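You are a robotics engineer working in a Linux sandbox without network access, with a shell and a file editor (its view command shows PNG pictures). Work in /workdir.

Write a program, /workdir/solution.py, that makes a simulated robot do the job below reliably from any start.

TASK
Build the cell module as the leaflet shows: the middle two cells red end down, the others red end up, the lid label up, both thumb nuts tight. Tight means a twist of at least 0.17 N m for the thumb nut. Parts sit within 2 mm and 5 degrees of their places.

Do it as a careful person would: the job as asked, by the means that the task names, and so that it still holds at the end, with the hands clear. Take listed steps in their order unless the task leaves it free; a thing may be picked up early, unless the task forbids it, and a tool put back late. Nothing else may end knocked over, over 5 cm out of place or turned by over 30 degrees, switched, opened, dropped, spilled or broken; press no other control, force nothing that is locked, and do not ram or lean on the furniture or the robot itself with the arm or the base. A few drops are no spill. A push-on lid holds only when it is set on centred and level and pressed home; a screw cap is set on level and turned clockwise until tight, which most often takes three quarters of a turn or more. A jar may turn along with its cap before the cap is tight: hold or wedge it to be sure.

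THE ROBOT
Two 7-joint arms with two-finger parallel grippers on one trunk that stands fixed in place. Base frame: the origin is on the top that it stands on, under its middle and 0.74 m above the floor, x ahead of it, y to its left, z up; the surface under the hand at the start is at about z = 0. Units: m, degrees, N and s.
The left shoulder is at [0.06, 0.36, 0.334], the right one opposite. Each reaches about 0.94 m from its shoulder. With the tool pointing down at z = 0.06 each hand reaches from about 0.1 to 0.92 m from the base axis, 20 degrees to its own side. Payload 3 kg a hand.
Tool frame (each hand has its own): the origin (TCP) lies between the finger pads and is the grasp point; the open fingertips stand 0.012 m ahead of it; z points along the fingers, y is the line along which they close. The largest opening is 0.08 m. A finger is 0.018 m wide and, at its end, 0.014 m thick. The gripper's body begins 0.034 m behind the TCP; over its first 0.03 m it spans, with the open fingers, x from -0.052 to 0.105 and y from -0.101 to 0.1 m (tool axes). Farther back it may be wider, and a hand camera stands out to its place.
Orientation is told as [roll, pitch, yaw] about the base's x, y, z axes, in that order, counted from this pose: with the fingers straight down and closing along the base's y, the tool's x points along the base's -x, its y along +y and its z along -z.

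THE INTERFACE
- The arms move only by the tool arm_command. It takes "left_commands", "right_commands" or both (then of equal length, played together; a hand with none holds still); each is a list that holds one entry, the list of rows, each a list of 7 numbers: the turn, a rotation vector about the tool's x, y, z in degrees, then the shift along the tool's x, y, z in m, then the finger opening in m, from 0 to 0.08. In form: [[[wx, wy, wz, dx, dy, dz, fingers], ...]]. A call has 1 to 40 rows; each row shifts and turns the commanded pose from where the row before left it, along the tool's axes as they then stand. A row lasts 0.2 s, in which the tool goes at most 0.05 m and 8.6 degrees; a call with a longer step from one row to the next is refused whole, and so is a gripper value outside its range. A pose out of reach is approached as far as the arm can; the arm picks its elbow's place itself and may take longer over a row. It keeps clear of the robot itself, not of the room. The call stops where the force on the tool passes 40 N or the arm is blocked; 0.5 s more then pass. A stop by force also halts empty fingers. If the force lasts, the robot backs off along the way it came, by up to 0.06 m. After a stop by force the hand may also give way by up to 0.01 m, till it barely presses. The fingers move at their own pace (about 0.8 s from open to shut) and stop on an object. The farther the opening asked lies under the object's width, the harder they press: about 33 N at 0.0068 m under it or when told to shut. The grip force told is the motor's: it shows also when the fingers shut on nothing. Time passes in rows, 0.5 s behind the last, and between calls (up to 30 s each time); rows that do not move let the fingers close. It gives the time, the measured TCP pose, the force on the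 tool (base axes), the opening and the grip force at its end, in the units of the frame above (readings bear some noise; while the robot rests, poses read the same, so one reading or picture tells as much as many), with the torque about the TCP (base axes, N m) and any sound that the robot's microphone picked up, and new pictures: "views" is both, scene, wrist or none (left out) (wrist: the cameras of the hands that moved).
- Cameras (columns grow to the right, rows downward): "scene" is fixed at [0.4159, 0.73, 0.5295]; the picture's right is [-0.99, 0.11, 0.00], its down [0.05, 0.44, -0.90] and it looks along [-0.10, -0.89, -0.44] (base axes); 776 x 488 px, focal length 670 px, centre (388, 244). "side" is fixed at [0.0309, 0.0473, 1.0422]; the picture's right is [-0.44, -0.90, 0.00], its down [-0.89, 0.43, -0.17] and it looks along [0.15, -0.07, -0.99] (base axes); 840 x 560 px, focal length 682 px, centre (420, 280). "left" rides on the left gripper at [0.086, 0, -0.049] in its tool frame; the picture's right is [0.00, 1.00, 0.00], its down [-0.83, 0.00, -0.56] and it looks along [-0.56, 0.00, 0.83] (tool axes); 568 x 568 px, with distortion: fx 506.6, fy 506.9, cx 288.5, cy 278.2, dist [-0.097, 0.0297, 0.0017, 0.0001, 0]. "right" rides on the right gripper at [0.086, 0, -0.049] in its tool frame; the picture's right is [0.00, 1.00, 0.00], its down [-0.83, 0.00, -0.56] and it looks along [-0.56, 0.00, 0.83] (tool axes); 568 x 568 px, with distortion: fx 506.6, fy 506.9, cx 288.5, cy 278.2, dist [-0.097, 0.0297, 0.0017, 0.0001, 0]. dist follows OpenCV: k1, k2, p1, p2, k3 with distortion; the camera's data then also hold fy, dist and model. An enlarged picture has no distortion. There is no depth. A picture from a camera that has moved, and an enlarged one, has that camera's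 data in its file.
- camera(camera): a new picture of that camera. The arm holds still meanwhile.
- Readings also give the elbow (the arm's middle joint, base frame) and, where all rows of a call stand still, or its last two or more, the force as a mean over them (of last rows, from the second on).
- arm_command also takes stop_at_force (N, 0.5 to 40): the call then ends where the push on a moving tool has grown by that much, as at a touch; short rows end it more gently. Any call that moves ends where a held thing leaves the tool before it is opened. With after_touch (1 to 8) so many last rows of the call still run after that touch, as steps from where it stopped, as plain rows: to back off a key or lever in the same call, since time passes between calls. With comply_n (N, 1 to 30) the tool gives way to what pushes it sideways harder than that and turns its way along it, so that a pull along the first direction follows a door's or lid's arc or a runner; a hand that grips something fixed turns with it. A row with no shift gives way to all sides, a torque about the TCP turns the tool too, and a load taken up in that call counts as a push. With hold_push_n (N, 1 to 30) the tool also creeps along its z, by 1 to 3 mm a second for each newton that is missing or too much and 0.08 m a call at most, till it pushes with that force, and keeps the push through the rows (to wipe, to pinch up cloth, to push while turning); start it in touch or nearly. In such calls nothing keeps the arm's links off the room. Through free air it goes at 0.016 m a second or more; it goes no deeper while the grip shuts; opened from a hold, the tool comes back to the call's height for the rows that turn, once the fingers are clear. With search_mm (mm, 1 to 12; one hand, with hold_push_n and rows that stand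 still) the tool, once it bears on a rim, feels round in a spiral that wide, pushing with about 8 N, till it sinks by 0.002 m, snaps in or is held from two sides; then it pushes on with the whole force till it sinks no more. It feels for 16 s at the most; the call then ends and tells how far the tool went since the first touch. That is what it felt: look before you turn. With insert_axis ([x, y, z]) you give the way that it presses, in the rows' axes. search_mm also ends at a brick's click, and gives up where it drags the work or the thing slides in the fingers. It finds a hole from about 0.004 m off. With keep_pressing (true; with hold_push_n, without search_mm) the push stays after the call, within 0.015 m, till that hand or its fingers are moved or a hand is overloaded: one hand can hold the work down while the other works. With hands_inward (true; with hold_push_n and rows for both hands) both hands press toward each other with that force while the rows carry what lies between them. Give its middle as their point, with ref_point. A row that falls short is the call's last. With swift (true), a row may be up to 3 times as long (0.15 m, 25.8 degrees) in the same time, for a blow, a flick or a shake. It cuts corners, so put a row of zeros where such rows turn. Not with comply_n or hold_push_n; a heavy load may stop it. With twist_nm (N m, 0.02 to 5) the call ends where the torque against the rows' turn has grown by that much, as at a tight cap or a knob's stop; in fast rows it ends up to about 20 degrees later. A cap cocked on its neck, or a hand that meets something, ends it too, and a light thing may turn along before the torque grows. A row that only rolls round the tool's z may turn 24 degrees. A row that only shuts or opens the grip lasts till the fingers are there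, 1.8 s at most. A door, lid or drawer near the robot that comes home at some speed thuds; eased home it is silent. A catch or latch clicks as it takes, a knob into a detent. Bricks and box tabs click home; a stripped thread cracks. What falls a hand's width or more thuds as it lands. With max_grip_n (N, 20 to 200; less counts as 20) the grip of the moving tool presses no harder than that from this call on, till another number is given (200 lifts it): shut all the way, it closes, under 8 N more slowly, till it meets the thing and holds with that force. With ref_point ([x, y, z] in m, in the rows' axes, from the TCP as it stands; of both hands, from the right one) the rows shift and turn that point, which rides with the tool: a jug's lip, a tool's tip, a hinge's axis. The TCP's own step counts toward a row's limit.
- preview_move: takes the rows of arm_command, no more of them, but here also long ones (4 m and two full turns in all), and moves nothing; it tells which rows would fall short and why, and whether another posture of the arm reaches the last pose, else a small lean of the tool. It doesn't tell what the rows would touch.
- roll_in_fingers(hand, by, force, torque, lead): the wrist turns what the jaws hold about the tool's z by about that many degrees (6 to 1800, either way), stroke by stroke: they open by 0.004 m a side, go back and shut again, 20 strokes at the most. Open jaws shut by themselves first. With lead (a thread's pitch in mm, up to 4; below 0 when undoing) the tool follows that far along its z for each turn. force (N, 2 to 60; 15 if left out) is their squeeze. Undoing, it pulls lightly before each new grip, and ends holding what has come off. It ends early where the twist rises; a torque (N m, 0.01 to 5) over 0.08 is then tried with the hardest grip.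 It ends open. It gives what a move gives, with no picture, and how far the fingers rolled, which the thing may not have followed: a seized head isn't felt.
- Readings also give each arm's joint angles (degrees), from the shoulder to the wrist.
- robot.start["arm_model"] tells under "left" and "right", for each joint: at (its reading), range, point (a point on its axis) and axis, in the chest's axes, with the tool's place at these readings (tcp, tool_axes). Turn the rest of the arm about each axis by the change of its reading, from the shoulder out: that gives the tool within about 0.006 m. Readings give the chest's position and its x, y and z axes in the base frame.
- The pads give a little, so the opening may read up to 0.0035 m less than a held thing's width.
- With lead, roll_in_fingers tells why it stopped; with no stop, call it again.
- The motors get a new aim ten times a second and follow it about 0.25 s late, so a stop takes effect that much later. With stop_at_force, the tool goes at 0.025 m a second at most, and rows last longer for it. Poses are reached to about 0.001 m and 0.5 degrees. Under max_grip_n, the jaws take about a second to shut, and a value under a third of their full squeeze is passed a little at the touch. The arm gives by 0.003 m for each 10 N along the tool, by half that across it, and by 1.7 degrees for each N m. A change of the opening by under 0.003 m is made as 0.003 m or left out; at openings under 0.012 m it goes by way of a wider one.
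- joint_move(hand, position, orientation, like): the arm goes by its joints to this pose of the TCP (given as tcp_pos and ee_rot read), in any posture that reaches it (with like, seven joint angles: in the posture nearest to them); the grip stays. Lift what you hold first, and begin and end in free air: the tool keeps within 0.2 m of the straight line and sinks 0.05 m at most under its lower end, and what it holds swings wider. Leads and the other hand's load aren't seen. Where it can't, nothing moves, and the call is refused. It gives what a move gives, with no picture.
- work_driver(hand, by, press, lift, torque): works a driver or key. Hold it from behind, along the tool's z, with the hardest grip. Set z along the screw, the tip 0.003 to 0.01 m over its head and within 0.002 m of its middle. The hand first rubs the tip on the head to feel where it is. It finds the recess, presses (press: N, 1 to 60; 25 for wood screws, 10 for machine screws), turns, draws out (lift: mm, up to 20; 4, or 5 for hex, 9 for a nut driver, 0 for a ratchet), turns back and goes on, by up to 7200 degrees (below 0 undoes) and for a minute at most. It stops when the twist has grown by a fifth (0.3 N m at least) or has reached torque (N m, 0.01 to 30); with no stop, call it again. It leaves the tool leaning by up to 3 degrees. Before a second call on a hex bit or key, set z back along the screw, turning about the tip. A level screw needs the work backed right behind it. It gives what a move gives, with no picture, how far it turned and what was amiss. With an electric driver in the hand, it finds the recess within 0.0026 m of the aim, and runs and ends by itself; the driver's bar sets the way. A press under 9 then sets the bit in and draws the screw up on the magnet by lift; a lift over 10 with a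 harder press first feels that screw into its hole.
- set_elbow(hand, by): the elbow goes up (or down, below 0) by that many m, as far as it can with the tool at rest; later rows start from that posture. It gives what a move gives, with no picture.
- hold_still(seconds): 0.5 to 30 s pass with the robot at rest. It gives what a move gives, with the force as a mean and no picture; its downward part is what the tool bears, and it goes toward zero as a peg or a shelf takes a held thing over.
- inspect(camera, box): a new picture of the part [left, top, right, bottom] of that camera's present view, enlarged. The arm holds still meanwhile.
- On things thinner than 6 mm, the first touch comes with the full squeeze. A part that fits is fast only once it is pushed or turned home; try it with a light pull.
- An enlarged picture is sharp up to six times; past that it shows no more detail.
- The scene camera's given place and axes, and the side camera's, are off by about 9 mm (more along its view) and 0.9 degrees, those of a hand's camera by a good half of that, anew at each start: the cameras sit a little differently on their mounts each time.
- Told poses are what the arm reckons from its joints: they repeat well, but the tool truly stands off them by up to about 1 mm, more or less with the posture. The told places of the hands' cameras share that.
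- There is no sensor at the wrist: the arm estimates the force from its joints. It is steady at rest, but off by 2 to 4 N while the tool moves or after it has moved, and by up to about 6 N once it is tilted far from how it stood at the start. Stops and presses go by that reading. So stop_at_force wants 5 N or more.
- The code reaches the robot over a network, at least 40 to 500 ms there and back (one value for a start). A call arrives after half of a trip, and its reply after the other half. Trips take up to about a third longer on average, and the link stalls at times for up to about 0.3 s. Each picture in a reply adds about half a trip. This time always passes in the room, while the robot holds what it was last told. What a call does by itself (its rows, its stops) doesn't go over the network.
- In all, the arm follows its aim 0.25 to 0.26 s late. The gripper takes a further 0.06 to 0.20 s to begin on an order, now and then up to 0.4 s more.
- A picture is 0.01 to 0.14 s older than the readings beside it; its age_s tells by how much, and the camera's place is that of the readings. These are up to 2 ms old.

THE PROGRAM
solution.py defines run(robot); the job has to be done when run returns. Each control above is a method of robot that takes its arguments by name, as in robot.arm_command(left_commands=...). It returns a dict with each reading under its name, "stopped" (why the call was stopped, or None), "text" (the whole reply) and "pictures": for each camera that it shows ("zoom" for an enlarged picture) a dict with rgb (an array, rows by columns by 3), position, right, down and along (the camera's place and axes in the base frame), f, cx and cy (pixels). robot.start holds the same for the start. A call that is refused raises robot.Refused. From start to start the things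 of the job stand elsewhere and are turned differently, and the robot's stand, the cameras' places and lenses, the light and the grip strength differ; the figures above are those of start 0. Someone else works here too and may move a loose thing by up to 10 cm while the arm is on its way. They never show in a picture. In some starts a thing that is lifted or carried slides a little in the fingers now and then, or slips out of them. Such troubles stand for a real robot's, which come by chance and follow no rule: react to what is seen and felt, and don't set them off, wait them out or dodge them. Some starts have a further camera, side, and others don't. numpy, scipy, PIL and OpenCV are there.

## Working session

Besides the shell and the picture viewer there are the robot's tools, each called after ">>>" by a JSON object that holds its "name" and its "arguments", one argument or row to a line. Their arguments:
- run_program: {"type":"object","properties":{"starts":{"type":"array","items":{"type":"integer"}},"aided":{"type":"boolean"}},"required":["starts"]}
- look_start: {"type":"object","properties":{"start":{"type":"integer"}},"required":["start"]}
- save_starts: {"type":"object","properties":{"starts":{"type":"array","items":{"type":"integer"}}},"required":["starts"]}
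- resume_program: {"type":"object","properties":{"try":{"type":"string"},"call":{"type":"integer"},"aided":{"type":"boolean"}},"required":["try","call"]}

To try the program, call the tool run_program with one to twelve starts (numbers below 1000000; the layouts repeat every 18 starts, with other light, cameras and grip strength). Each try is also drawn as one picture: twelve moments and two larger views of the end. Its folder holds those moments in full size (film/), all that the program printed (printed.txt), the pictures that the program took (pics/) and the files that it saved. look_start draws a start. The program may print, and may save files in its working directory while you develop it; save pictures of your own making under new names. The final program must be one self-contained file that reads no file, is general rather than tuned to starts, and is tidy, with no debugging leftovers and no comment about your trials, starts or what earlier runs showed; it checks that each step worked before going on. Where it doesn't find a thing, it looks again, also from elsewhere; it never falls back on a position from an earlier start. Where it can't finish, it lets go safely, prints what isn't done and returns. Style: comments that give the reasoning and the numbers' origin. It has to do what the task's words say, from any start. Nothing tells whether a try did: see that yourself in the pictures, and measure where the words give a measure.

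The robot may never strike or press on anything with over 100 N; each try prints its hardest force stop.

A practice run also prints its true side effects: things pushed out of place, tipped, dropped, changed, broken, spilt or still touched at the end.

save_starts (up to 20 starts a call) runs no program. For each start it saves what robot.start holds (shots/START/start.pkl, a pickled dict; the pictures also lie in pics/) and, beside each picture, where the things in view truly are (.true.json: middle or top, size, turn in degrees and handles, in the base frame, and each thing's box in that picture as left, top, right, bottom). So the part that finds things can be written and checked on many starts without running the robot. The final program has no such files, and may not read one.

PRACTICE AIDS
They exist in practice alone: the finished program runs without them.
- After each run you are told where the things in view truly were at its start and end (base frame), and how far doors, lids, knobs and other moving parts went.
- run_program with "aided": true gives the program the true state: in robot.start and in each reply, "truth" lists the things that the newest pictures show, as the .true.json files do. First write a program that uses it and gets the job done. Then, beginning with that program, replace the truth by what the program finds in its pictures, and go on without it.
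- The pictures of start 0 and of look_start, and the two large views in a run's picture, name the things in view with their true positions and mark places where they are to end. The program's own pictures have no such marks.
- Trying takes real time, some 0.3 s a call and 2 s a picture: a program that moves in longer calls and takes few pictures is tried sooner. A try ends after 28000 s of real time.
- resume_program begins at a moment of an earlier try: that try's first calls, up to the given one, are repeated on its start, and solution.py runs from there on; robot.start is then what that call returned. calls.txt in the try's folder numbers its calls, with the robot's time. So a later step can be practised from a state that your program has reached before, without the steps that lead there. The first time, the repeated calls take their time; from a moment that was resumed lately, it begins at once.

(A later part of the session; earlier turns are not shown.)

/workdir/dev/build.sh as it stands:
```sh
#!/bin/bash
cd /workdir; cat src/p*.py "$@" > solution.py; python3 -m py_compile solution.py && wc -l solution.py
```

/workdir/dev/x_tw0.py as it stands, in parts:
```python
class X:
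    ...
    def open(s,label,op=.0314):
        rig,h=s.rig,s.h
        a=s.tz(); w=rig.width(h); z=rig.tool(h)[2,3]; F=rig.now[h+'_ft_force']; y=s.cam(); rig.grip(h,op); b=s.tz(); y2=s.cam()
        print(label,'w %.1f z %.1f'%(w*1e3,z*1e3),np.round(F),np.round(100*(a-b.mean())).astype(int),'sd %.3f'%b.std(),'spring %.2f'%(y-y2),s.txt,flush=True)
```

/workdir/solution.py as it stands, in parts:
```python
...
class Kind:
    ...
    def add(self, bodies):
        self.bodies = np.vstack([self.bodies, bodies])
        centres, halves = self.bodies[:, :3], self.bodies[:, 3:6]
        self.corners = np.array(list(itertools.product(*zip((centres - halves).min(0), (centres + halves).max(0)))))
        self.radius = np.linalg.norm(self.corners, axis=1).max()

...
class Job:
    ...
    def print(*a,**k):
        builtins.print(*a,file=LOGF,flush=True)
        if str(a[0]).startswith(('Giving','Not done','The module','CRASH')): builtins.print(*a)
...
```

```bash
cd /workdir; cat src/p7_job.py | sed -n 1,420p
```

```text
# ---------------------------------------------------------------- the job

class GiveUp(Exception):
    """The job can't be finished."""


# A load can only move in the pads' plane: it slides down, and it swings if it is held off its middle.
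HELD = np.array([0.0003, 0.0002, 0.003, 0.2 * DEG, 3 * DEG, 0.2 * DEG])
SEATED = np.array([0.002, 0.002, 0.004, 1 * DEG, 1 * DEG, 2 * DEG])
GIVE = 0.0004      # m for each N along the tool: 0.3 mm by the arm and a little by the pads
TOUCH = 9      # N: a guarded move ends here, clear of the 2 to 4 N by which the force reading wanders


class Job:
    def __init__(self, robot):
        self.rig = Rig(robot)
        self.lenses = {hand: Lens(robot.start["pictures"][hand]) for hand in HANDS}
        self.scene = Scene(self.rig.arms, UnseenRoom(self.rig))
        self.choose = Chooser(self.rig, self.scene)
        self.seats, self.filled, self.done = leaflet_seats(), [], []
        self.hands = []                      # those whose camera is calibrated
        self.busy, self.load = "right", None
        self.way_in = dict.fromkeys(HANDS, [])      # each arm's last path
        self.origin = np.eye(4)              # where the load was taken from
        self.released = False                # whether a part has left the fingers over the case, and isn't checked yet
        self.good_place = np.eye(4)          # where the case stood when the room round it was last checked
        self.strength = 0.0                  # the force of the last grip on a nut
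        self.last_seen = {}                  # for each kind, where to begin a search for it

    # ---- moving

    def travel(self, hand, q):
        """Takes an arm to a posture. If the robot refuses, it tries other ways, then backs out first."""
        rig = self.rig
        at_tool = finger_spheres(rig.width(hand))
        if self.load and hand == self.busy:
            at_tool = np.vstack([at_tool, load_spheres(self.load)])
        for attempt in range(5):
            if rig.is_at(hand, q):
                return
            planner = self.choose.planner(hand, rig.joints(OTHER[hand]))
            if attempt == 2:
                back = [rig.joints(hand), *self.way_in[hand][-2::-1]]
                if all(planner.gap(np.linspace(a, b, 20), at_tool, [table(0.1)]).min() > -0.01
                       for a, b in zip(back, back[1:])):
                    with contextlib.suppress(NoWay):
                        rig.swing(hand, back)
            if path := planner.route(rig.joints(hand), q, at_tool, attempt in (0, 2)):
                with contextlib.suppress(NoWay):
                    rig.swing(hand, path)
                    self.way_in[hand] = path
                    return
        raise NoWay("no free way was found")

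    def go(self, stand):
        """Takes up a stand's first pose. One that turns out to be out of bounds isn't chosen again."""
        hand, other = stand.hand, OTHER[stand.hand]
        try:
            # An arm moves only while the other one is parked.
            if not self.rig.is_near(other, stand.park):
                if not self.rig.is_near(hand, PARKS):
                    with contextlib.suppress(NoWay):
                        self.travel(hand, PARKS[0])
                self.travel(other, stand.park)
            self.travel(hand, stand.q)
        except Setback:
            self.choose.barred.append(stand)
            raise

    def move(self, hand, *goals, **options):
        fault = self.rig.glide(hand, *goals, **options)
        if fault:
            raise Setback(f"a move was stopped: {fault}")

    def rise(self, hand):
        """Lifts a hand, and what it holds, straight up out of the clutter."""
        load = self.load if self.load and hand == self.busy else NO_LOAD
        top = descent(self.rig.aim[hand], load)[0]
        if top[2, 3] - self.rig.aim[hand][2, 3] > 0.021:
            self.move(hand, top, speed=0.1)

    # ---- looking

    def snap(self, hand):
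        picture = self.rig.picture(hand)
        return View(picture, self.rig.tool(hand), self.rig.width(hand), self.lenses[hand])

    def look(self, hand):
        view, held = self.snap(hand), None
        if self.load and hand == self.busy:
            self.check_hold()
            held = self.see_load(view)
        self.scene.update(view, held)
        return view, held

    def check_hold(self):
        if abs(self.rig.width(self.busy) - self.load.kind.width) > 0.004:
            raise Setback(f"the {self.load.kind.name} is not in the fingers")

    def see_load(self, view):
        """Measures how the load sits in the fingers. One picture can't tell a shift along the line of
        sight, so a change is put down to what its weight can do: a slide down and a swing."""
        load, others = self.load, self.scene.all("case")
        down = unit(np.cross(view.tool[:3, 1], np.cross(-UP, view.tool[:3, 1])))
        pads = pose(view.tool[:3, 3], np.stack([np.cross(view.tool[:3, 1], down), view.tool[:3, 1], down], 1))

        def fit(slide, swing, spread):
            guess = pads @ pose(UP * slide, turn(1, swing)) @ inv(pads) @ view.tool @ load.frame
            held, support = refine([view], Thing(load.kind.held, guess), others, spread, (8, 5, 3, 2), pads)
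            return held.frame, support * view.match(load.at(held.frame), others).score ** 2

        if load.kind is NUT and load.frame[2, 2] < -0.9 and view.shows_hub():
            over = pose(UP * 0.013, FLIP)
            load.frame, self.origin = load.frame @ over, self.origin @ over
        # The edges are only good to some 0.5 mm, so a change has to fit clearly better to be believed.
        frame, worth = fit(0, 0, HELD * (0.1, 1, 0.01, 1, 0.003, 1))
        changes = [([0], HELD * (0.3, 1, 1, 1, 0.003, 1)), (np.arange(-24, 25, 6) * DEG, HELD)]
        if load.kind is NUT:
            del changes[1]      # its weight has no lever to swing it by
        elif load.kind is CELL and abs(load.frame[0, 2]) > np.sin(35 * DEG):
            changes = [([0], HELD * (1, 1, 1, 1, 0.003, 1))]      # seen end on, a cell shows no swing
        for swings, spread in changes:
            if worth < 0.6:
                tries = itertools.product(np.arange(0, 13, 3) * MM, swings)
                other, better = max((fit(*change, spread) for change in tries), key=lambda found: found[1])
                if better > 1.15 * worth + 0.03:
                    frame, worth = other, better
                    load.frame = inv(view.tool) @ frame
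        load.trust = worth
        return load.at(view.tool @ load.frame)

    def observe(self, point, distance, yaws=SPINS[::2], leans=(0, 20 * DEG)):
        """Looks at a point, if some hand can. A load in the fingers leaves only the picture's top free."""
        hands, upward = ([self.busy], 20 * DEG) if self.load else (self.hands, 0)
        with contextlib.suppress(NoWay):
            if stand := self.choose.viewpoint(hands, point, distance * (1.3 if upward else 1), yaws, leans, upward):
                self.go(stand)
                return self.look(stand.hand)[0]
        return None

    def find(self, name, fits=lambda thing: True):
        """The known things of a kind. If there are none, it looks round, from where one was last."""
        def known():
            return [thing for thing in self.scene.all(name) if fits(thing)]

        def looks():
            centre, points = self.last_seen.get(name, self.last_seen["case"]), self.scene.room.points
            points = points[np.linalg.norm(points - self.last_seen["case"], axis=1) < 0.6]
            for distance in (0.36, 0.3, 0.25):
                visited = [centre]
                yield from ((centre, distance), (centre, 0.6 * distance))
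                for point in points[np.argsort(np.linalg.norm(points - centre, axis=1))]:
                    if cdist([point], visited).min() > 0.6 * distance:
                        visited.append(point)
                        yield point, distance

        for spot, distance in looks():
            if known():
                break
            # Each look comes from another side, since things hide one another.
            sides = DICE.choice(SPINS) + SPINS[::2]
            if not self.observe(spot, distance, sides[:6]):
                self.observe(spot, distance, sides[6:])
        if not known():
            raise GiveUp(f"no {name} was found")
        self.last_seen[name] = known()[0].place * (1, 1, 0)
        return known()

    def case(self):
        return self.find("case")[0]

    def see_case(self, view, held):
        """The case as this very view has it, even if only an end of it shows beside the load."""
        known = self.scene.all("case")
        if not known:
            raise Setback("the case is not where it was")
        case = known[0]
        others = self.scene.beside(case, held)
        if view.match(case, others).seen > 0.05:
            found = fitted(view, self.scene.settled(case), others, RESTING, (10, 6, 4, 3, 2))
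            if found.support < 0.25 or found.score < 0.5:
                self.scene.things.remove(case)
                raise Setback("the case is not where it was")
            case.frame = found.thing.frame
        return case

    def review_case(self):
        """Measures the case anew, from a side where the hand hides none of it."""
        case = self.case()
        case.error = 0.01
        if view := self.observe(case.place + UP * 0.04, 0.25, DICE.permutation(SPINS)[:12]):
            self.see_case(view, self.load and self.load.at(view.tool @ self.load.frame))

    # ---- getting to know the table

    def survey(self):
        """Each hand looks all round from high up; then the cameras are calibrated and the map is drawn."""
        rig, scene, views = self.rig, self.scene, []
        for hand in HANDS:
            self.move(hand, pose((-0.05, 0, max(0, 0.4 - rig.aim[hand][2, 3]))) @ rig.aim[hand])
        for hand, aside in (("right", 0.03), ("left", -0.16)):
            spot = tool_pose(rig.arms[hand].foot + (0.31, aside, 0.42), 0)
            stand = self.choose.stand(hand, [spot[None]], 0.08, [])
            if not stand:
                raise GiveUp("there is no room to look round")
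            own, arm = [], rig.arms[hand]
            # Five pictures, each of some 70 degrees of the table, cover the circle.
            for last in (arm.low[6] + arm.high[6]) / 2 + np.arange(140, -141, -70) * DEG:
                self.go(replace(stand, q=np.r_[stand.q[:6], last]))
                own.append(self.snap(hand))
            self.lenses[hand].balance(own)
            views += own
        scene.room, scene.things = Room(views), []
        for view in views:
            scene.update(view, colours=(GREY, ORANGE))
        self.hands, self.last_seen["case"] = list(HANDS), np.array([0.25, 0, 0])
        self.case()
        self.hands = []
        for hand in HANDS[::-1]:
            views += self.calibrate(hand, [view for view in views if view.lens is self.lenses[hand]])
        if not self.hands:
            raise Setback("no camera could be calibrated")
        for view in views:
            view.aim()
        scene.room, scene.things = Room(views[:10]), []
        for view in views:
            if any(view.lens is self.lenses[hand] for hand in self.hands):
                scene.update(view)
        scene.room = Room(views[:10], scene.things)
        return True

    def calibrate(self, hand, round_views):
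        """Fits a camera's mount to views of one large part from several sides, and gives those views.

        The fit is best where the part stood, so that is put on the tool's axis, where the work will be.
        The far views from the look round give the lever that fixes the camera's heading.
        """
        scene, lens = self.scene, self.lenses[hand]
        for target in scene.all("case")[:1] + scene.all("plate")[:1] + scene.all("lid")[:1]:
            middle, stands = apply(target.frame, target.kind.corners).mean(0), []
            for side, distance in zip(SPINS[::6], (0.22, 0.28, 0.22, 0.28)):
                on_axis = np.arccos(MOUNT[2, 2]) - np.arcsin(MOUNT[0, 3] / distance)
                yaws = side + SPINS[:3] - SPINS[1]
                stands.append(self.choose.viewpoint([hand], middle, distance, yaws, (0,), on_axis)
                              or self.choose.viewpoint([hand], middle, distance, yaws)
                              or self.choose.viewpoint([hand], middle, 0.34, side + SPINS[:5] - SPINS[2]))
            stands, near = sorted(filter(None, stands), key=lambda stand: stand.q[6]), []
            for stand in stands if len(stands) > 2 else []:
                with contextlib.suppress(NoWay):
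                    self.go(stand)
                    near.append(self.snap(hand))
            views, sightings = [], []
            for view in near + [view for view in round_views if view.shows(view.project(middle), 60)]:
                # An uncalibrated camera misjudges the height too.
                seen = scene.home_in(view, target, [scene.robot], 0.03).thing
                seen, support = refine([view], seen, [scene.robot], SEATED * 4, (12, 8, 5, 3, 2))
                if support > 0.35:
                    views.append(view)
                    sightings.append(seen)
            if len(set(near) & set(views)) > 2 and refine(views, target, [scene.robot], RESTING * (3, 3, 1, 1, 1, 1),
                                                          (2, 3, 2, 2), sightings=sightings)[1] > 0.5:
                self.hands.append(hand)
                return near
            lens.fix = np.zeros(6)
            for view in round_views:
                view.aim()
        return []

    # ---- picking and placing

    def reach_for(self, thing, stand):
        """Brings the fingers down at a thing, as a last look from above has it."""
        rig, hand = self.rig, stand.hand
        planned, self.busy = thing.frame, hand
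        self.last_seen[thing.kind.name] = thing.place * (1, 1, 0)
        rig.grip(hand, stand.opening)
        self.go(stand)
        self.look(hand)
        if thing not in self.scene.things or np.linalg.norm(thing.place - planned[:3, 3]) > 0.012:
            raise Setback(f"the {thing.kind.name} is not where it was")
        tools = descent(thing.frame @ inv(planned) @ stand.work, thing.at(inv(stand.work) @ planned))
        self.check_room(stand, tools, finger_spheres(stand.opening), self.scene.beside(thing)[1:])
        self.move(hand, tools[0])
        # Short rows at the end make a touch of the table a gentle one.
        if rig.glide(hand, *(raised(tools[-1], mm * MM) for mm in (3, 2, 1, 0)), stop_at_force=TOUCH):
            if rig.tool(hand)[2, 3] > tools[-1][2, 3] + 0.003:
                self.choose.barred.append(stand)
                raise Setback(f"the fingers met something on the way to the {thing.kind.name}")
            self.move(hand, raised(rig.aim[hand], 0.001))

    def take(self, thing, stand):
        """Closes the fingers on a thing where it lies."""
        load = thing.seen_from(stand.work)
        self.reach_for(thing, stand)
        self.load, self.origin = load, thing.frame
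        self.scene.things.remove(thing)
        self.rig.grip(stand.hand, 0)
        self.check_hold()
        if thing.kind.name != "case" and not spins_freely(thing):
            self.check_taken()

    def check_taken(self):
        """The fingers square a long thing up, but it may have been moved along them since the last look."""
        view, others = self.snap(self.busy), self.scene.beside(None)
        planned = self.load.at(view.tool @ self.load.frame)
        along = unit(view.tool[:3, 0] * (1, 1, 0))
        ends = (view.tool[:3, 3] - apply(planned.frame, planned.kind.corners)) @ along
        best = worthiest(fitted(view, planned.at(pose(shift * along) @ planned.frame), others, RESTING, (8, 5, 3))
                         for shift in np.arange(ends.min(), ends.max(), 0.002))
        unmoved = fitted(view, planned, others, RESTING / 10, (8, 5, 3))
        self.taken = best.worth, unmoved.worth, (best.thing.place - planned.place) @ along
        if np.linalg.norm(best.thing.place - planned.place) > 0.003 and best.worth > 1.5 * unmoved.worth + 0.1:
            self.load = best.thing.seen_from(view.tool)
            self.leave()
            raise Setback(f"the {planned.kind.name} is not where it was")

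    def pick(self, thing, stand):
        self.take(thing, stand)
        self.rise(stand.hand)
        self.check_hold()

    def drag(self, thing, stand, way):
        """Slides a thing over the table. It stops short, with no harm, if it runs into something."""
        self.take(thing, stand)
        try:
            self.rig.glide(stand.hand, *way @ inv(self.load.frame), stop_at_force=2 * TOUCH)
        finally:
            self.leave()

    def push(self, thing, stand, shift):
        rig, hand = self.rig, stand.hand
        self.reach_for(thing, stand)
        start, back = rig.aim[hand], pose(-0.008 * unit(shift[:3, 3]))
        rig.glide(hand, shift @ start, stop_at_force=2 * TOUCH)
        self.move(hand, back @ rig.aim[hand])
        thing.frame, thing.error = rig.aim[hand] @ inv(start) @ thing.frame, 0.008
        self.rise(hand)
        self.look(hand)

    def check_room(self, stand, tools, at_tool, things):
        if self.choose.planner(stand.hand, stand.park).hand_gap(tools, at_tool, things).min() < -0.002:
            raise Setback("a closer look shows too little room for the hand")

    def let_go(self, kind):
        self.load = None
        self.rig.grip(self.busy, open_for(kind, True))
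        self.rise(self.busy)

    def leave(self):
        """Lets go of a load that rests on something, and looks how it stands."""
        thing = at_rest(self.load.kind, self.rig.tool(self.busy) @ self.load.frame, 0.004)
        self.scene.things.append(self.scene.settled(thing))
        self.last_seen[thing.kind.name] = thing.place * (1, 1, 0)
        self.let_go(thing.kind)
        self.look(self.busy)

    def fetch(self, seat):
        """Takes a part for a seat. If no hold on it can seat it, it is first moved to where one can."""
        case, choose, hands = self.case(), self.choose, self.hands

        def agrees(thing):
            """1 for a thing that is the right way up, 0 for one on its side, -1 for one upside down."""
            return round(thing.frame[2, 2] * seat.frame[2, 2])

        parts = sorted(self.find(seat.kind.name, lambda thing: (thing.kind is NUT or agrees(thing) >= 0)
                                 and np.linalg.norm(thing.place - case.place) < 0.8), key=agrees, reverse=True)
        for part in parts:
            if stand := choose.direct(hands, part, seat, case):
                return self.pick(part, stand)
        # The best move makes the part ready for its seat; failing that, one may at least free it a little.
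        gains = (lambda part, case: choose.direct(hands, part, seat, case),
                 lambda part, case: choose.can_hold(hands, part, seat),
                 lambda part, case: choose.can_hold(hands, part))
        for gain, part in itertools.product(gains, parts):
            if gain(part, case):
                continue
            slides = not is_upright_cell(part)
            if plan := slides and choose.dragging(hands, part, lambda moved: gain(moved, case)):
                return self.drag(part, *plan)
            if stand := choose.picking(hands, part, seat, lambda hand, load: self.resting(hand, load, seat, part)):
                return self.pick(part, stand)
            if plan := slides and choose.pushing(hands, part, lambda moved: gain(moved, case)):
                return self.push(part, *plan)
            if self.shift_case(lambda moved: gain(part, moved) and self.suits(moved)):
                return None
        return self.unbar(f"no hand can take a part for {seat.name}")

    def resting(self, hand, load, seat, gone=None):
        """A stand to put a load on the table so that it can be taken again in a hold that seats it.

        For a fallen nut, any stand that tips it on is better than none.
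        """
        choose, kind, case = self.choose, load.kind, self.case()
        if kind is CELL and seat.frame[2, 2] < 0:
            return None      # a cell can't stand on its button
        fallen, tipping = kind is NUT and load.frame[2, 2] > -0.5, None
        solids, near = self.scene.beside(gone)[1:], gone.frame if gone else self.origin
        spots = choose.free_spots(Thing(kind, pose((*near[:2, 3], -kind.corners[0, 2]))), solids)
        for spot in itertools.islice(spots, 24):
            stands = choose.righting(hand, load, spot, solids) if fallen else [choose.placing(hand, load, spot, solids)]
            for stand in filter(None, stands):
                part, tipping = at_rest(kind, stand.work @ load.frame, 0), tipping or stand
                with self.scene.without(gone):
                    if (choose.direct(self.hands, part, seat, case) if part.frame[2, 2] > 0.5
                            else choose.can_hold(self.hands, part, seat)):
                        return stand
        return tipping if fallen else None

    def put_back(self):
        """Returns the load to where it was taken from, or else to any free spot."""
        load, things = self.load, self.scene.things
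        around = [thing for thing in things if thing.kind is not BLOCK]
        stand = self.choose.placing(self.busy, load, self.origin, around)
        height = RESTS[load.kind.name][0][1] if abs(self.origin[2, 2]) > 0.9 else self.origin[2, 3]
        spots = self.choose.free_spots(load.at(raised(self.origin, height - self.origin[2, 3])), things)
        for frame in itertools.islice(spots, 24):
            stand = stand or self.choose.placing(self.busy, load, frame, things)
        if not stand:
```

```bash
cd /workdir; sed -n 420,730p src/p7_job.py
```

```text
        if not stand:
            raise GiveUp(f"there is no place to put the {load.kind.name} down")
        self.set_down(stand)

    def set_down(self, stand):
        hand, kind, frame = stand.hand, self.load.kind, stand.work @ self.load.frame
        self.go(stand)
        self.look(hand)
        tools = descent(frame @ inv(self.load.frame), self.load)
        self.check_room(stand, tools, np.vstack([finger_spheres(open_for(kind, True)), load_spheres(self.load)]),
                        [thing for thing in self.scene.things if thing.kind is not BLOCK])
        self.move(hand, tools[0])
        if not self.lower(hand, tools[-1], 0.006):
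            self.choose.barred.append(stand)
            raise Setback(f"the {kind.name} met something above the table")
        self.leave()

    def lower(self, hand, tool, within):
        """Feels its way down to 1 mm past a pose, for a light touch. Tells whether the load got near enough."""
        height = (tool @ self.load.frame)[2, 3] + within
        self.rig.glide(hand, raised(tool, -0.001), stop_at_force=TOUCH)
        self.check_hold()
        if 0 < (self.rig.tool(hand) @ self.load.frame)[2, 3] - height < 0.004:
            self.see_load(self.snap(hand))      # a load that has slid in the fingers touches early
        return (self.rig.tool(hand) @ self.load.frame)[2, 3] < height

    def deliver(self, seat):
        """Brings the load to its seat, or else to the table for a better hold. Tells whether it is seated."""
        rig, hand, case = self.rig, self.busy, self.case()
        stand = self.choose.seating(hand, self.load, seat, case, self.scene.things)
        if not stand:
            stand = self.resting(hand, self.load, seat)
            self.set_down(stand) if stand else self.put_back()
            return False
        goal = inv(case.frame) @ stand.work @ self.load.frame
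        self.go(stand)
        # After two misses it looks from elsewhere. Then it tries 1.2 mm to each side, since the bevels
        # catch a part from about 1.5 mm off.
        for misses, aside in enumerate([(0, 0), (0, 0), (0, 0), (1, 0), (-1, 0), (0, 1), (0, -1)]):
            self.rise(hand)
            if misses == 2:
                self.review_case()
                self.go(stand)
            frame = self.see_case(*self.look(hand)).frame
            tool = frame @ pose(np.r_[aside, 0] * 0.0012) @ goal @ inv(self.load.frame)
            if not alike(tool, stand.work, 0.012, (4 if seat.kind is NUT else 8) * DEG):
                raise Setback(f"the case or the {seat.kind.name} has shifted")
            self.move(hand, descent(tool, self.load)[0])
            sweep = self.longest_stroke(stand, tool) if seat.kind is NUT else 0.0
            if self.lower(hand, tool, seat.clear_at - goal[2, 3] + seat.frame[2, 3]):
                break
        else:
            self.choose.barred.append(stand)
            raise Setback(f"{seat.name} does not go in")
        # From here on the part belongs to the case: whatever happens, the fingers open before they rise.
        self.load, self.released, seat.turned = None, True, sweep
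        self.scene.build_up([*self.filled, seat], self.filled)
        if sweep:
            rig.roll(hand, sweep, PITCH * sweep / (2 * np.pi))
        self.let_go(seat.kind)
        return True

    def sits(self, seat):
        """Whether a look from the side shows a part at its seat, rather than above it or nowhere.

        At its true height a part scores 0.3 to 0.8, 3 mm off it half of that, and if it is missing 0.1.
        """
        beneath = case_with(other for other in self.filled if other is not seat)
        for distance in (0.17, 0.2, 0.25):
            middle = apply(self.case().frame @ seat.now, seat.kind.corners[-1:] * UP)[0]
            if view := self.observe(middle, distance, DICE.permutation(SPINS)[:12], np.array([-15, 0, 20]) * DEG):
                case, worths = self.see_case(view, None), []
                others = [Thing(beneath, case.frame), *self.scene.beside(case)]
                for lift in np.array([0, 3, 6, 10, 15, 22]) * MM:
                    part = Thing(seat.kind, raised(case.frame @ seat.now, lift))
                    found = fitted(view, part, others, SEATED / 4, (3, 2))
                    worths.append(found.support * found.score)
                self.note = worths
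                if worths[0] > max(0.18, 0.8 * max(worths)):
                    return True
        return False

    # ---- screwing

    def longest_stroke(self, stand, tool):
        """How far the arm's own control lets the tool turn from a pose, up to a stand's sweep."""
        for sweep in SWEEPS[SWEEPS <= stand.sweep]:
            if self.rig.reaches(stand.hand, [tool, *turning(sweep + 8 * DEG)(tool)]):
                return sweep
        self.choose.barred.append(stand)
        raise Cramped("the arm has no room to turn the nut")

    def wind(self, hand, seat, start, angle, press=0.0, force=FULL_GRIP):
        """One stroke, and the way back with open fingers. Tells whether the pads slipped round the nut.

        press is the push on the nut, as a share of the grip force. The arm's give turns it into a way.
        Under that push, pads that slip round also slide down, by 2 mm or more; else by about 0.5 mm.
        """
        rig = self.rig
        self.move(hand, start)
        rig.grip(hand, 0, force)
        if abs(rig.width(hand) - 0.005) < 0.002:      # the fingers have closed on the bare post
            self.vacate(seat)
        if abs(rig.width(hand) - NUT.width) > 0.002:
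            raise Setback(f"{seat.name} is not between the fingers")
        self.strength = rig.now[hand + "_grip_force"]
        if press:
            self.move(hand, raised(start, -press * self.strength * GIVE))
        height, seat.turned = rig.tool(hand)[2, 3], seat.turned + angle
        rig.roll(hand, angle, PITCH * angle / (2 * np.pi))
        slide = height - rig.tool(hand)[2, 3]
        rig.grip(hand, open_for(NUT, True))
        self.move(hand, start @ pose(axes=turn(2, angle)))
        rig.roll(hand, -angle)
        self.slide = slide
        return slide > 0.0014

    def follow_spin(self, hand, seat):
        """Finds the case again after a stroke, and gives how far it has turned along with the nut."""
        view, case = self.snap(hand), self.case()
        before, others = self.scene.settled(case).frame, self.scene.beside(case)
        post = pose((case.frame @ seat.frame)[:3, 3])
        self.scene.build_up(self.filled)
        guesses = (case.at(post @ pose(axes=turn(2, -a)) @ inv(post) @ before) for a in np.arange(0, 49, 4) * DEG)
        case.frame = max((refine([view], guess, others, RESTING, (12, 8, 4, 2)) for guess in guesses),
                         key=lambda fit: fit[1])[0].frame
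        return apart(before, case.frame)[1]

    def tighten(self, seat):
        """Runs a started nut down in long strokes, then twists it in short ones as hard as can be.

        The pads slip round the nut at 0.009 N m for each N of grip, so at 0.18 N m or more. The case
        spins on the table at about that twist too, but holds 0.009 N m more for each N of push on it.
        """
        if not (stand := self.choose.winding(self.hands, self.case(), seat)):
            self.unbar(f"no hand has room to turn {seat.name}")
            return False
        hand = self.busy = stand.hand

        def start():
            tool = over_nut(self.case(), seat, heading(stand.work) + np.pi)
            if not alike(tool, stand.work, 0.012, 8 * DEG):
                raise Setback("the case has shifted")
            return tool

        self.rig.grip(hand, open_for(NUT, True))
        self.go(stand)
        self.see_case(*self.look(hand))
        self.move(hand, descent(start())[0])
        sweep = self.longest_stroke(stand, start())
        if self.rig.glide(hand, start(), stop_at_force=TOUCH):
            self.rise(hand)
            self.review_case()
            raise Setback(f"the fingers met something on the way to {seat.name}")
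        while (angle := min(sweep, DOWN - 30 * DEG - seat.turned)) > 10 * DEG:
            self.wind(hand, seat, start(), angle)
        # With the lightest grip the pads slip before the case spins. A nut may have taken the thread late.
        slips = 0
        while slips < 2:
            if seat.turned > 2 * DOWN:
                self.take_off(hand, seat)
                raise Setback(f"{seat.name} does not take the thread")
            slips = slips + 1 if self.wind(hand, seat, start(), SWEEPS[-1], 0.33, LIGHT_GRIP) else 0
        # From 28 N of grip on, one slip means 0.22 N m. With less, each further stroke still gains a little;
        # and since the push uses up some of the pads' hold, it is eased till the case spins.
        self.follow_spin(hand, seat)
        spin = 0.0
        for press in (0.33, 0.25, 0.17) + (0.1,) * 7:
            slipped = self.wind(hand, seat, start(), 40 * DEG, press)
            spin += self.follow_spin(hand, seat)
            if spin > 8 * DEG or slipped and self.strength > 28:
                break
        self.rise(hand)
        return True

    def vacate(self, seat):
        seat.turned = 0.0
        self.filled.remove(seat)
        self.scene.build_up(self.filled)

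    def take_off(self, hand, seat):
        """Lifts a loose nut off its post."""
        self.vacate(seat)
        self.load = Thing(NUT, inv(self.rig.aim[hand]) @ self.case().frame @ seat.now)
        self.rig.grip(hand, 0)

    # ---- the whole

    def insist(self, step, what):
        """Repeats a step till it tells that it is done, and picks itself up after each setback."""
        troubled = False
        for _ in range(20):
            try:
                if troubled:
                    self.recover()
                troubled = False
                if step():
                    return
            except Setback as setback:
                print(f"{what}: {setback}; trying again")
                troubled = True
                if isinstance(setback, Cramped):
                    self.choose.caution, self.good_place = self.choose.caution + 0.007, np.eye(4)
        raise GiveUp(f"{what} failed again and again")

    def recover(self):
        """Gets the working hand aloft, with its load if it still has that."""
        rig, hand, load = self.rig, self.busy, self.load
        rig.rest()
        lost = load and abs(rig.width(hand) - load.kind.width) > 0.004
        if lost:
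            spot, seat = rig.tool(hand)[:3, 3] * (1, 1, 0), self.seats[len(self.done)]
            # What slips out over the case may fall right into its seat, and in the lift back into its place.
            if load.kind is seat.kind and np.linalg.norm(spot - self.last_seen["case"]) < 0.08:
                self.scene.build_up(self.filled, [*self.filled, seat])
                self.released = True
            lift = (rig.tool(hand) @ load.frame - self.origin)[:3, 3]
            if lift[2] > 0.015 and np.linalg.norm(lift[:2]) < 0.04:
                self.scene.things.append(Thing(load.kind, self.origin, 0.008))
            self.last_seen[load.kind.name], self.load = spot, None
        if not self.load and rig.opening[hand] == 0:
            rig.grip(hand, rig.width(hand) + 0.007)
        self.rise(hand)
        if lost:
            self.look(hand)

    def unbar(self, reason):
        """With no way left, those that failed once get another chance."""
        if not self.choose.barred and not self.choose.caution:
            raise GiveUp(reason)
        self.choose.barred, self.choose.caution = [], 0.0

    def shift_case(self, serves):
        """Drags the case to a place that serves. Tells whether it did."""
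        case = self.case()
        if plan := self.choose.dragging(self.hands, case, serves):
            self.drag(case, *plan)
            self.review_case()      # held by a post, it may have swung round
        return bool(plan)

    def suits(self, case, parts=()):
        """Whether the hands can do the rest of the work on the case, and can take some parts beside it."""
        return (all(self.choose.can_hold(self.hands, part) for part in parts)
                and self.choose.workable(self.hands, case, self.seats[len(self.done):]))

    def make_room(self):
        """Moves the case if it stands too close to something. Where it can't, a leaning hand may manage."""
        case = self.case()
        if not alike(case.frame, self.good_place, 0.01, 5 * DEG):
            if not self.suits(case):
                slabs = [thing for thing in self.scene.things
                         if thing.kind in SLABS and self.choose.can_hold(self.hands, thing)]
                if self.shift_case(lambda moved: self.suits(moved, slabs)) or self.shift_case(self.suits):
                    return
            self.good_place = case.frame

    def fill(self, seat):
        if not self.released:
            if not self.load:
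                self.make_room()
                self.fetch(seat)
            if not self.load or not self.deliver(seat):
                return False
        if self.sits(seat):
            self.filled.append(seat)
        self.released = False
        self.scene.build_up(self.filled)
        if seat not in self.filled:
            raise Setback("the part is not in its seat")
        return True

    def finish(self, seat):
        """Fills a seat, unless that is done, and tightens a nut."""
        if seat not in self.filled and not self.fill(seat):
            return False
        if seat.kind is NUT:
            self.make_room()
            if not self.tighten(seat):
                return False
            self.scene.build_up(self.filled)
            if not self.sits(seat):
                raise Setback("the nut is not down on the lid")
        self.done.append(seat)
        return True

    def build(self):
        self.insist(self.survey, "looking round")
        for seat in self.seats:
            self.insist(lambda: self.finish(seat), seat.name)

    def withdraw(self):
        """Puts down whatever is still held and folds both arms away."""
        self.recover()
        if self.load:
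            self.put_back()
        for hand in sorted(HANDS, key=lambda hand: self.rig.is_near(hand, PARKS)):
            self.travel(hand, PARKS[0])
        return True


def run(robot):
    job = Job(robot)
    for stage in (job.build, lambda: job.insist(job.withdraw, "clearing the hands")):
        try:
            stage()
        except GiveUp as reason:
            print(f"Giving up: {reason}.")
    left = [seat.name for seat in job.seats if seat not in job.done]
    print(f"Not done: {', '.join(left)}." if left else "The module is built and both nuts are tight.")
```

```bash
cd /workdir; cp -r src bak/src_033_debug; sed -i '/self.taken = best.worth/d; /self.note = worths/d; /self.slide = slide/d' src/p7_job.py; dev/build.sh; awk 'length>120{print FILENAME": "FNR}' solution.py; grep -n "open(\|pickle\|truth\|\.save\|imwrite\|np.load" solution.py; grep -n "print(" solution.py; python3 -m pyflakes solution.py 2>&1 | head; sed -n 1,100p solution.py
```

```text
2319 solution.py
972:    def is_open(self, point):
1071:                    or not self.room.is_open(spot)):
2210:                print(f"{what}: {setback}; trying again")
2317:            print(f"Giving up: {reason}.")
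2319:    print(f"Not done: {', '.join(left)}." if left else "The module is built and both nuts are tight.")
python3.13: No module named pyflakes
"""Builds the cell module: six cells, the contact plate, the lid and two thumb nuts.

The hand cameras find the parts by colour and fit edge models of them; each camera's mount is
calibrated on the way. A sphere model of the arms picks grasps and paths that keep off the room.
Lengths are in m and angles in radians, unless a name or a comment says otherwise.
"""
import contextlib
import copy
import itertools
from dataclasses import dataclass, replace
from functools import cached_property, reduce

import cv2
import numpy as np
from scipy.ndimage import distance_transform_edt, map_coordinates
from scipy.spatial.distance import cdist
from scipy.spatial.transform import Rotation

HANDS = ("left", "right")
UP = np.array([0.0, 0.0, 1.0])
DEG = np.pi / 180
SPINS = np.arange(0, 360, 15) * DEG


# ---------------------------------------------------------------- poses (4 x 4 matrices)

def turn(axis, angle):
    """Rotation matrices about the x, y or z axis (0, 1, 2), for one angle or an array of them."""
    angle = np.asarray(angle, float)
    out = np.zeros(angle.shape + (3, 3))
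    i, j = (axis + 1) % 3, (axis + 2) % 3
    out[..., axis, axis] = 1
    out[..., i, i] = out[..., j, j] = np.cos(angle)
    out[..., j, i] = np.sin(angle)
    out[..., i, j] = -np.sin(angle)
    return out


def pose(place=(0, 0, 0), axes=np.eye(3)):
    place, axes = np.asarray(place, float), np.asarray(axes, float)
    out = np.zeros(np.broadcast_shapes(place.shape[:-1], axes.shape[:-2]) + (4, 4))
    out[..., :3, :3], out[..., :3, 3], out[..., 3, 3] = axes, place, 1
    return out


def nudge(six):
    """The pose of a shift (first three numbers) and a rotation vector (last three)."""
    return pose(six[:3], Rotation.from_rotvec(six[3:]).as_matrix())


def apply(frame, points):
    return points @ np.swapaxes(frame[..., :3, :3], -1, -2) + frame[..., None, :3, 3]


def raised(frame, by):
    return pose(UP * by) @ frame


def unit(v):
    return v / np.maximum(np.linalg.norm(v, axis=-1, keepdims=True), 1e-12)


def apart(a, b):
    """Distance and angle between two poses."""
    return (np.linalg.norm(a[:3, 3] - b[:3, 3]),
            Rotation.from_matrix(a[:3, :3].T @ b[:3, :3]).magnitude())


def alike(a, b, distance, angle):
    return np.less(apart(a, b), (distance, angle)).all()


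def between(a, b, stride=0.02, swing=10 * DEG):
    """Evenly spaced poses from a to b."""
    distance, angle = apart(a, b)
    shares = np.linspace(0, 1, int(max(distance / stride, angle / swing)) + 2)[:, None]
    twist = Rotation.from_matrix(b[:3, :3] @ a[:3, :3].T).as_rotvec()
    return pose(a[:3, 3] + shares * (b - a)[:3, 3], Rotation.from_rotvec(shares * twist).as_matrix() @ a[:3, :3])


def heading(frame):
    return np.arctan2(frame[1, 0], frame[0, 0])


inv = np.linalg.inv
FINGERS_DOWN = np.diag([-1.0, 1.0, -1.0])


def tool_pose(place, yaw, lean=0.0):
    """Fingers down, closing level. A lean above 0 lifts the camera's side of the hand."""
    return pose(place, turn(2, yaw) @ turn(1, lean) @ FINGERS_DOWN)


# ---------------------------------------------------------------- the arms' kinematics and shape

# Modified Denavit-Hartenberg rows (a, d, alpha) that reproduce robot.start["arm_model"].
LINKS = [(0, 0.333, 0), (0, 0, -90), (0, 0.316, 90), (0.0825, 0, 90), (-0.0825, 0.384, -90),
         (0, 0, 90), (0.088, 0, 90)]
LINK_STEPS = [pose((a, 0, 0), turn(0, alpha * DEG)) @ pose((0, 0, d)) for a, d, alpha in LINKS]
TOOL_STEP = pose((0, 0, 0.207), turn(2, 135 * DEG))
```

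```bash
cd /workdir; python3 - <<'E'
import ast,re,collections
src=open('solution.py').read()
t=ast.parse(src)
names=set()
for n in ast.walk(t):
    if isinstance(n,(ast.FunctionDef,ast.ClassDef)): names.add(n.name)
    if isinstance(n,ast.Attribute) and isinstance(n.ctx,ast.Store): names.add(n.attr)
    if isinstance(n,ast.Name) and isinstance(n.ctx,ast.Store): names.add(n.id)
    if isinstance(n,ast.arg): names.add(n.arg)
    if isinstance(n,(ast.Import,ast.ImportFrom)):
        for a in n.names: names.add(a.asname or a.name)
for n in sorted(names):
    c=len(re.findall(r'\b'+re.escape(n)+r'\b',src))
    if c<2: print(n,c)
E
grep -n -i "trial\|start [0-9]\|earlier\|run [0-9]\|batch\|showed\|measured" solution.py; cat dev/odd.sh; cat dev/t_tight.py | head -60
```

```text
__post_init__ 1
259:# The trunk, measured in the pictures: its round foot, the bracket on it, the mast and the head.
332:        for batch in (order[:6], order[6::2]):
333:            if batch:
334:                gap = self.gap(chain[batch].reshape(-1, 7), at_tool, solids).reshape(len(batch), -1).min(1)
335:                aloft = self.gap(q[batch], at_tool, [table(CLUTTER)])
336:                total = np.where(np.minimum(gap, aloft) >= 0, cost[batch], np.inf)
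338:                    return total.min(), q[batch[total.argmin()]]
412:    """A part's shape in its own frame. The builders take mm, as measured in calibrated close-ups.
752:        # The grain grows with the root of the brightness, so slopes are measured against that.
1074:            others, trials = self.beside(None, held), []
1084:                        trials.append(self.home_in(view, rough.thing, others, 0.01))
1085:            best = max(trials, key=lambda match: match.score * match.support, default=None)
#!/bin/bash
# only the unusual lines of a batch
for d in runs/$1_*; do echo "== ${d##*start}: $(tail -1 $d/log.txt)"; grep -v -E "   (load|case|held|taken|lower True|sits .* True|wind|spin|tight)|PICK|TIGHTEN|winding|survey|path|end |The module|\\[.stopped.*changed by as much|^ *\['stopped in row|^ +it fell" $d/log.txt | sed 's/; the commanded pose is now the measured one//; s/; trying again//; s/a move was stopped: stopped//' | cut -c1-${2:-130} | uniq -c | sed 's/^ *1 //; s/^ *//'; done
import re,glob,sys
rows=[]
for f in sorted(sum((glob.glob(f'runs/{b}_*/log.txt') for b in sys.argv[1:]),[])):
    cur=None
    for l in open(f):
        if m:=re.search(r'TIGHTEN (nut \d) case ([-\d.]+)',l): cur=dict(run=f[5:8]+'_'+f.split('start')[1].split('/')[0],S=[],c=float(m[2]),hand='?')
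        elif cur and (m:=re.search(r'winding (\w)',l)): cur['hand']=m[1]
        elif cur and (m:=re.search(r'wind p(0\.[123]\d) g(\d+) slide ([-\d.]+) sum \d+ case \(([-\d.]+).*rel \[(.*)\]',l)):
            cur['S'].append((float(m[1]),int(m[2]),float(m[3]),float(m[4]),[float(x) for x in re.findall(r', ([\d.]+)\)',m[5])]))
        elif cur and 'spin' in l and 'full' not in cur: cur['full']=len(cur['S'])
        elif cur and 'tight grip' in l: rows.append(cur); cur=None
w=lambda a:(a+90)%180-90
for r in sorted(rows,key=lambda r:r['S'][-1][1]):
    S=r['S']; k=r.get('full',0); o=[]; c=r['c']; prev=None
    for i,(p,g,sl,cy,rel) in enumerate(S):
        adv='' 
        if prev and len(prev)==len(rel):
            if len(rel)==1: adv='%+.0f'%w(rel[0]-prev[0])
            elif len(rel)==2:
                a=[w(rel[0]-prev[0]),w(rel[1]-prev[1])]; b=[w(rel[0]-prev[1]),w(rel[1]-prev[0])]
                a=min(a,b,key=lambda x:min(map(abs,x))+.01*max(map(abs,x))); adv='%+.0f'%max(a,key=abs)
        if i>=k-2 and i<k+3: o.append(('| ' if i==k else '')+'g%d s%.1f c%.0f n%s'%(g,sl,-w(cy-c),adv))
        c,prev=cy,rel
    print(r['run'],r['hand'],'; '.join(o))
```

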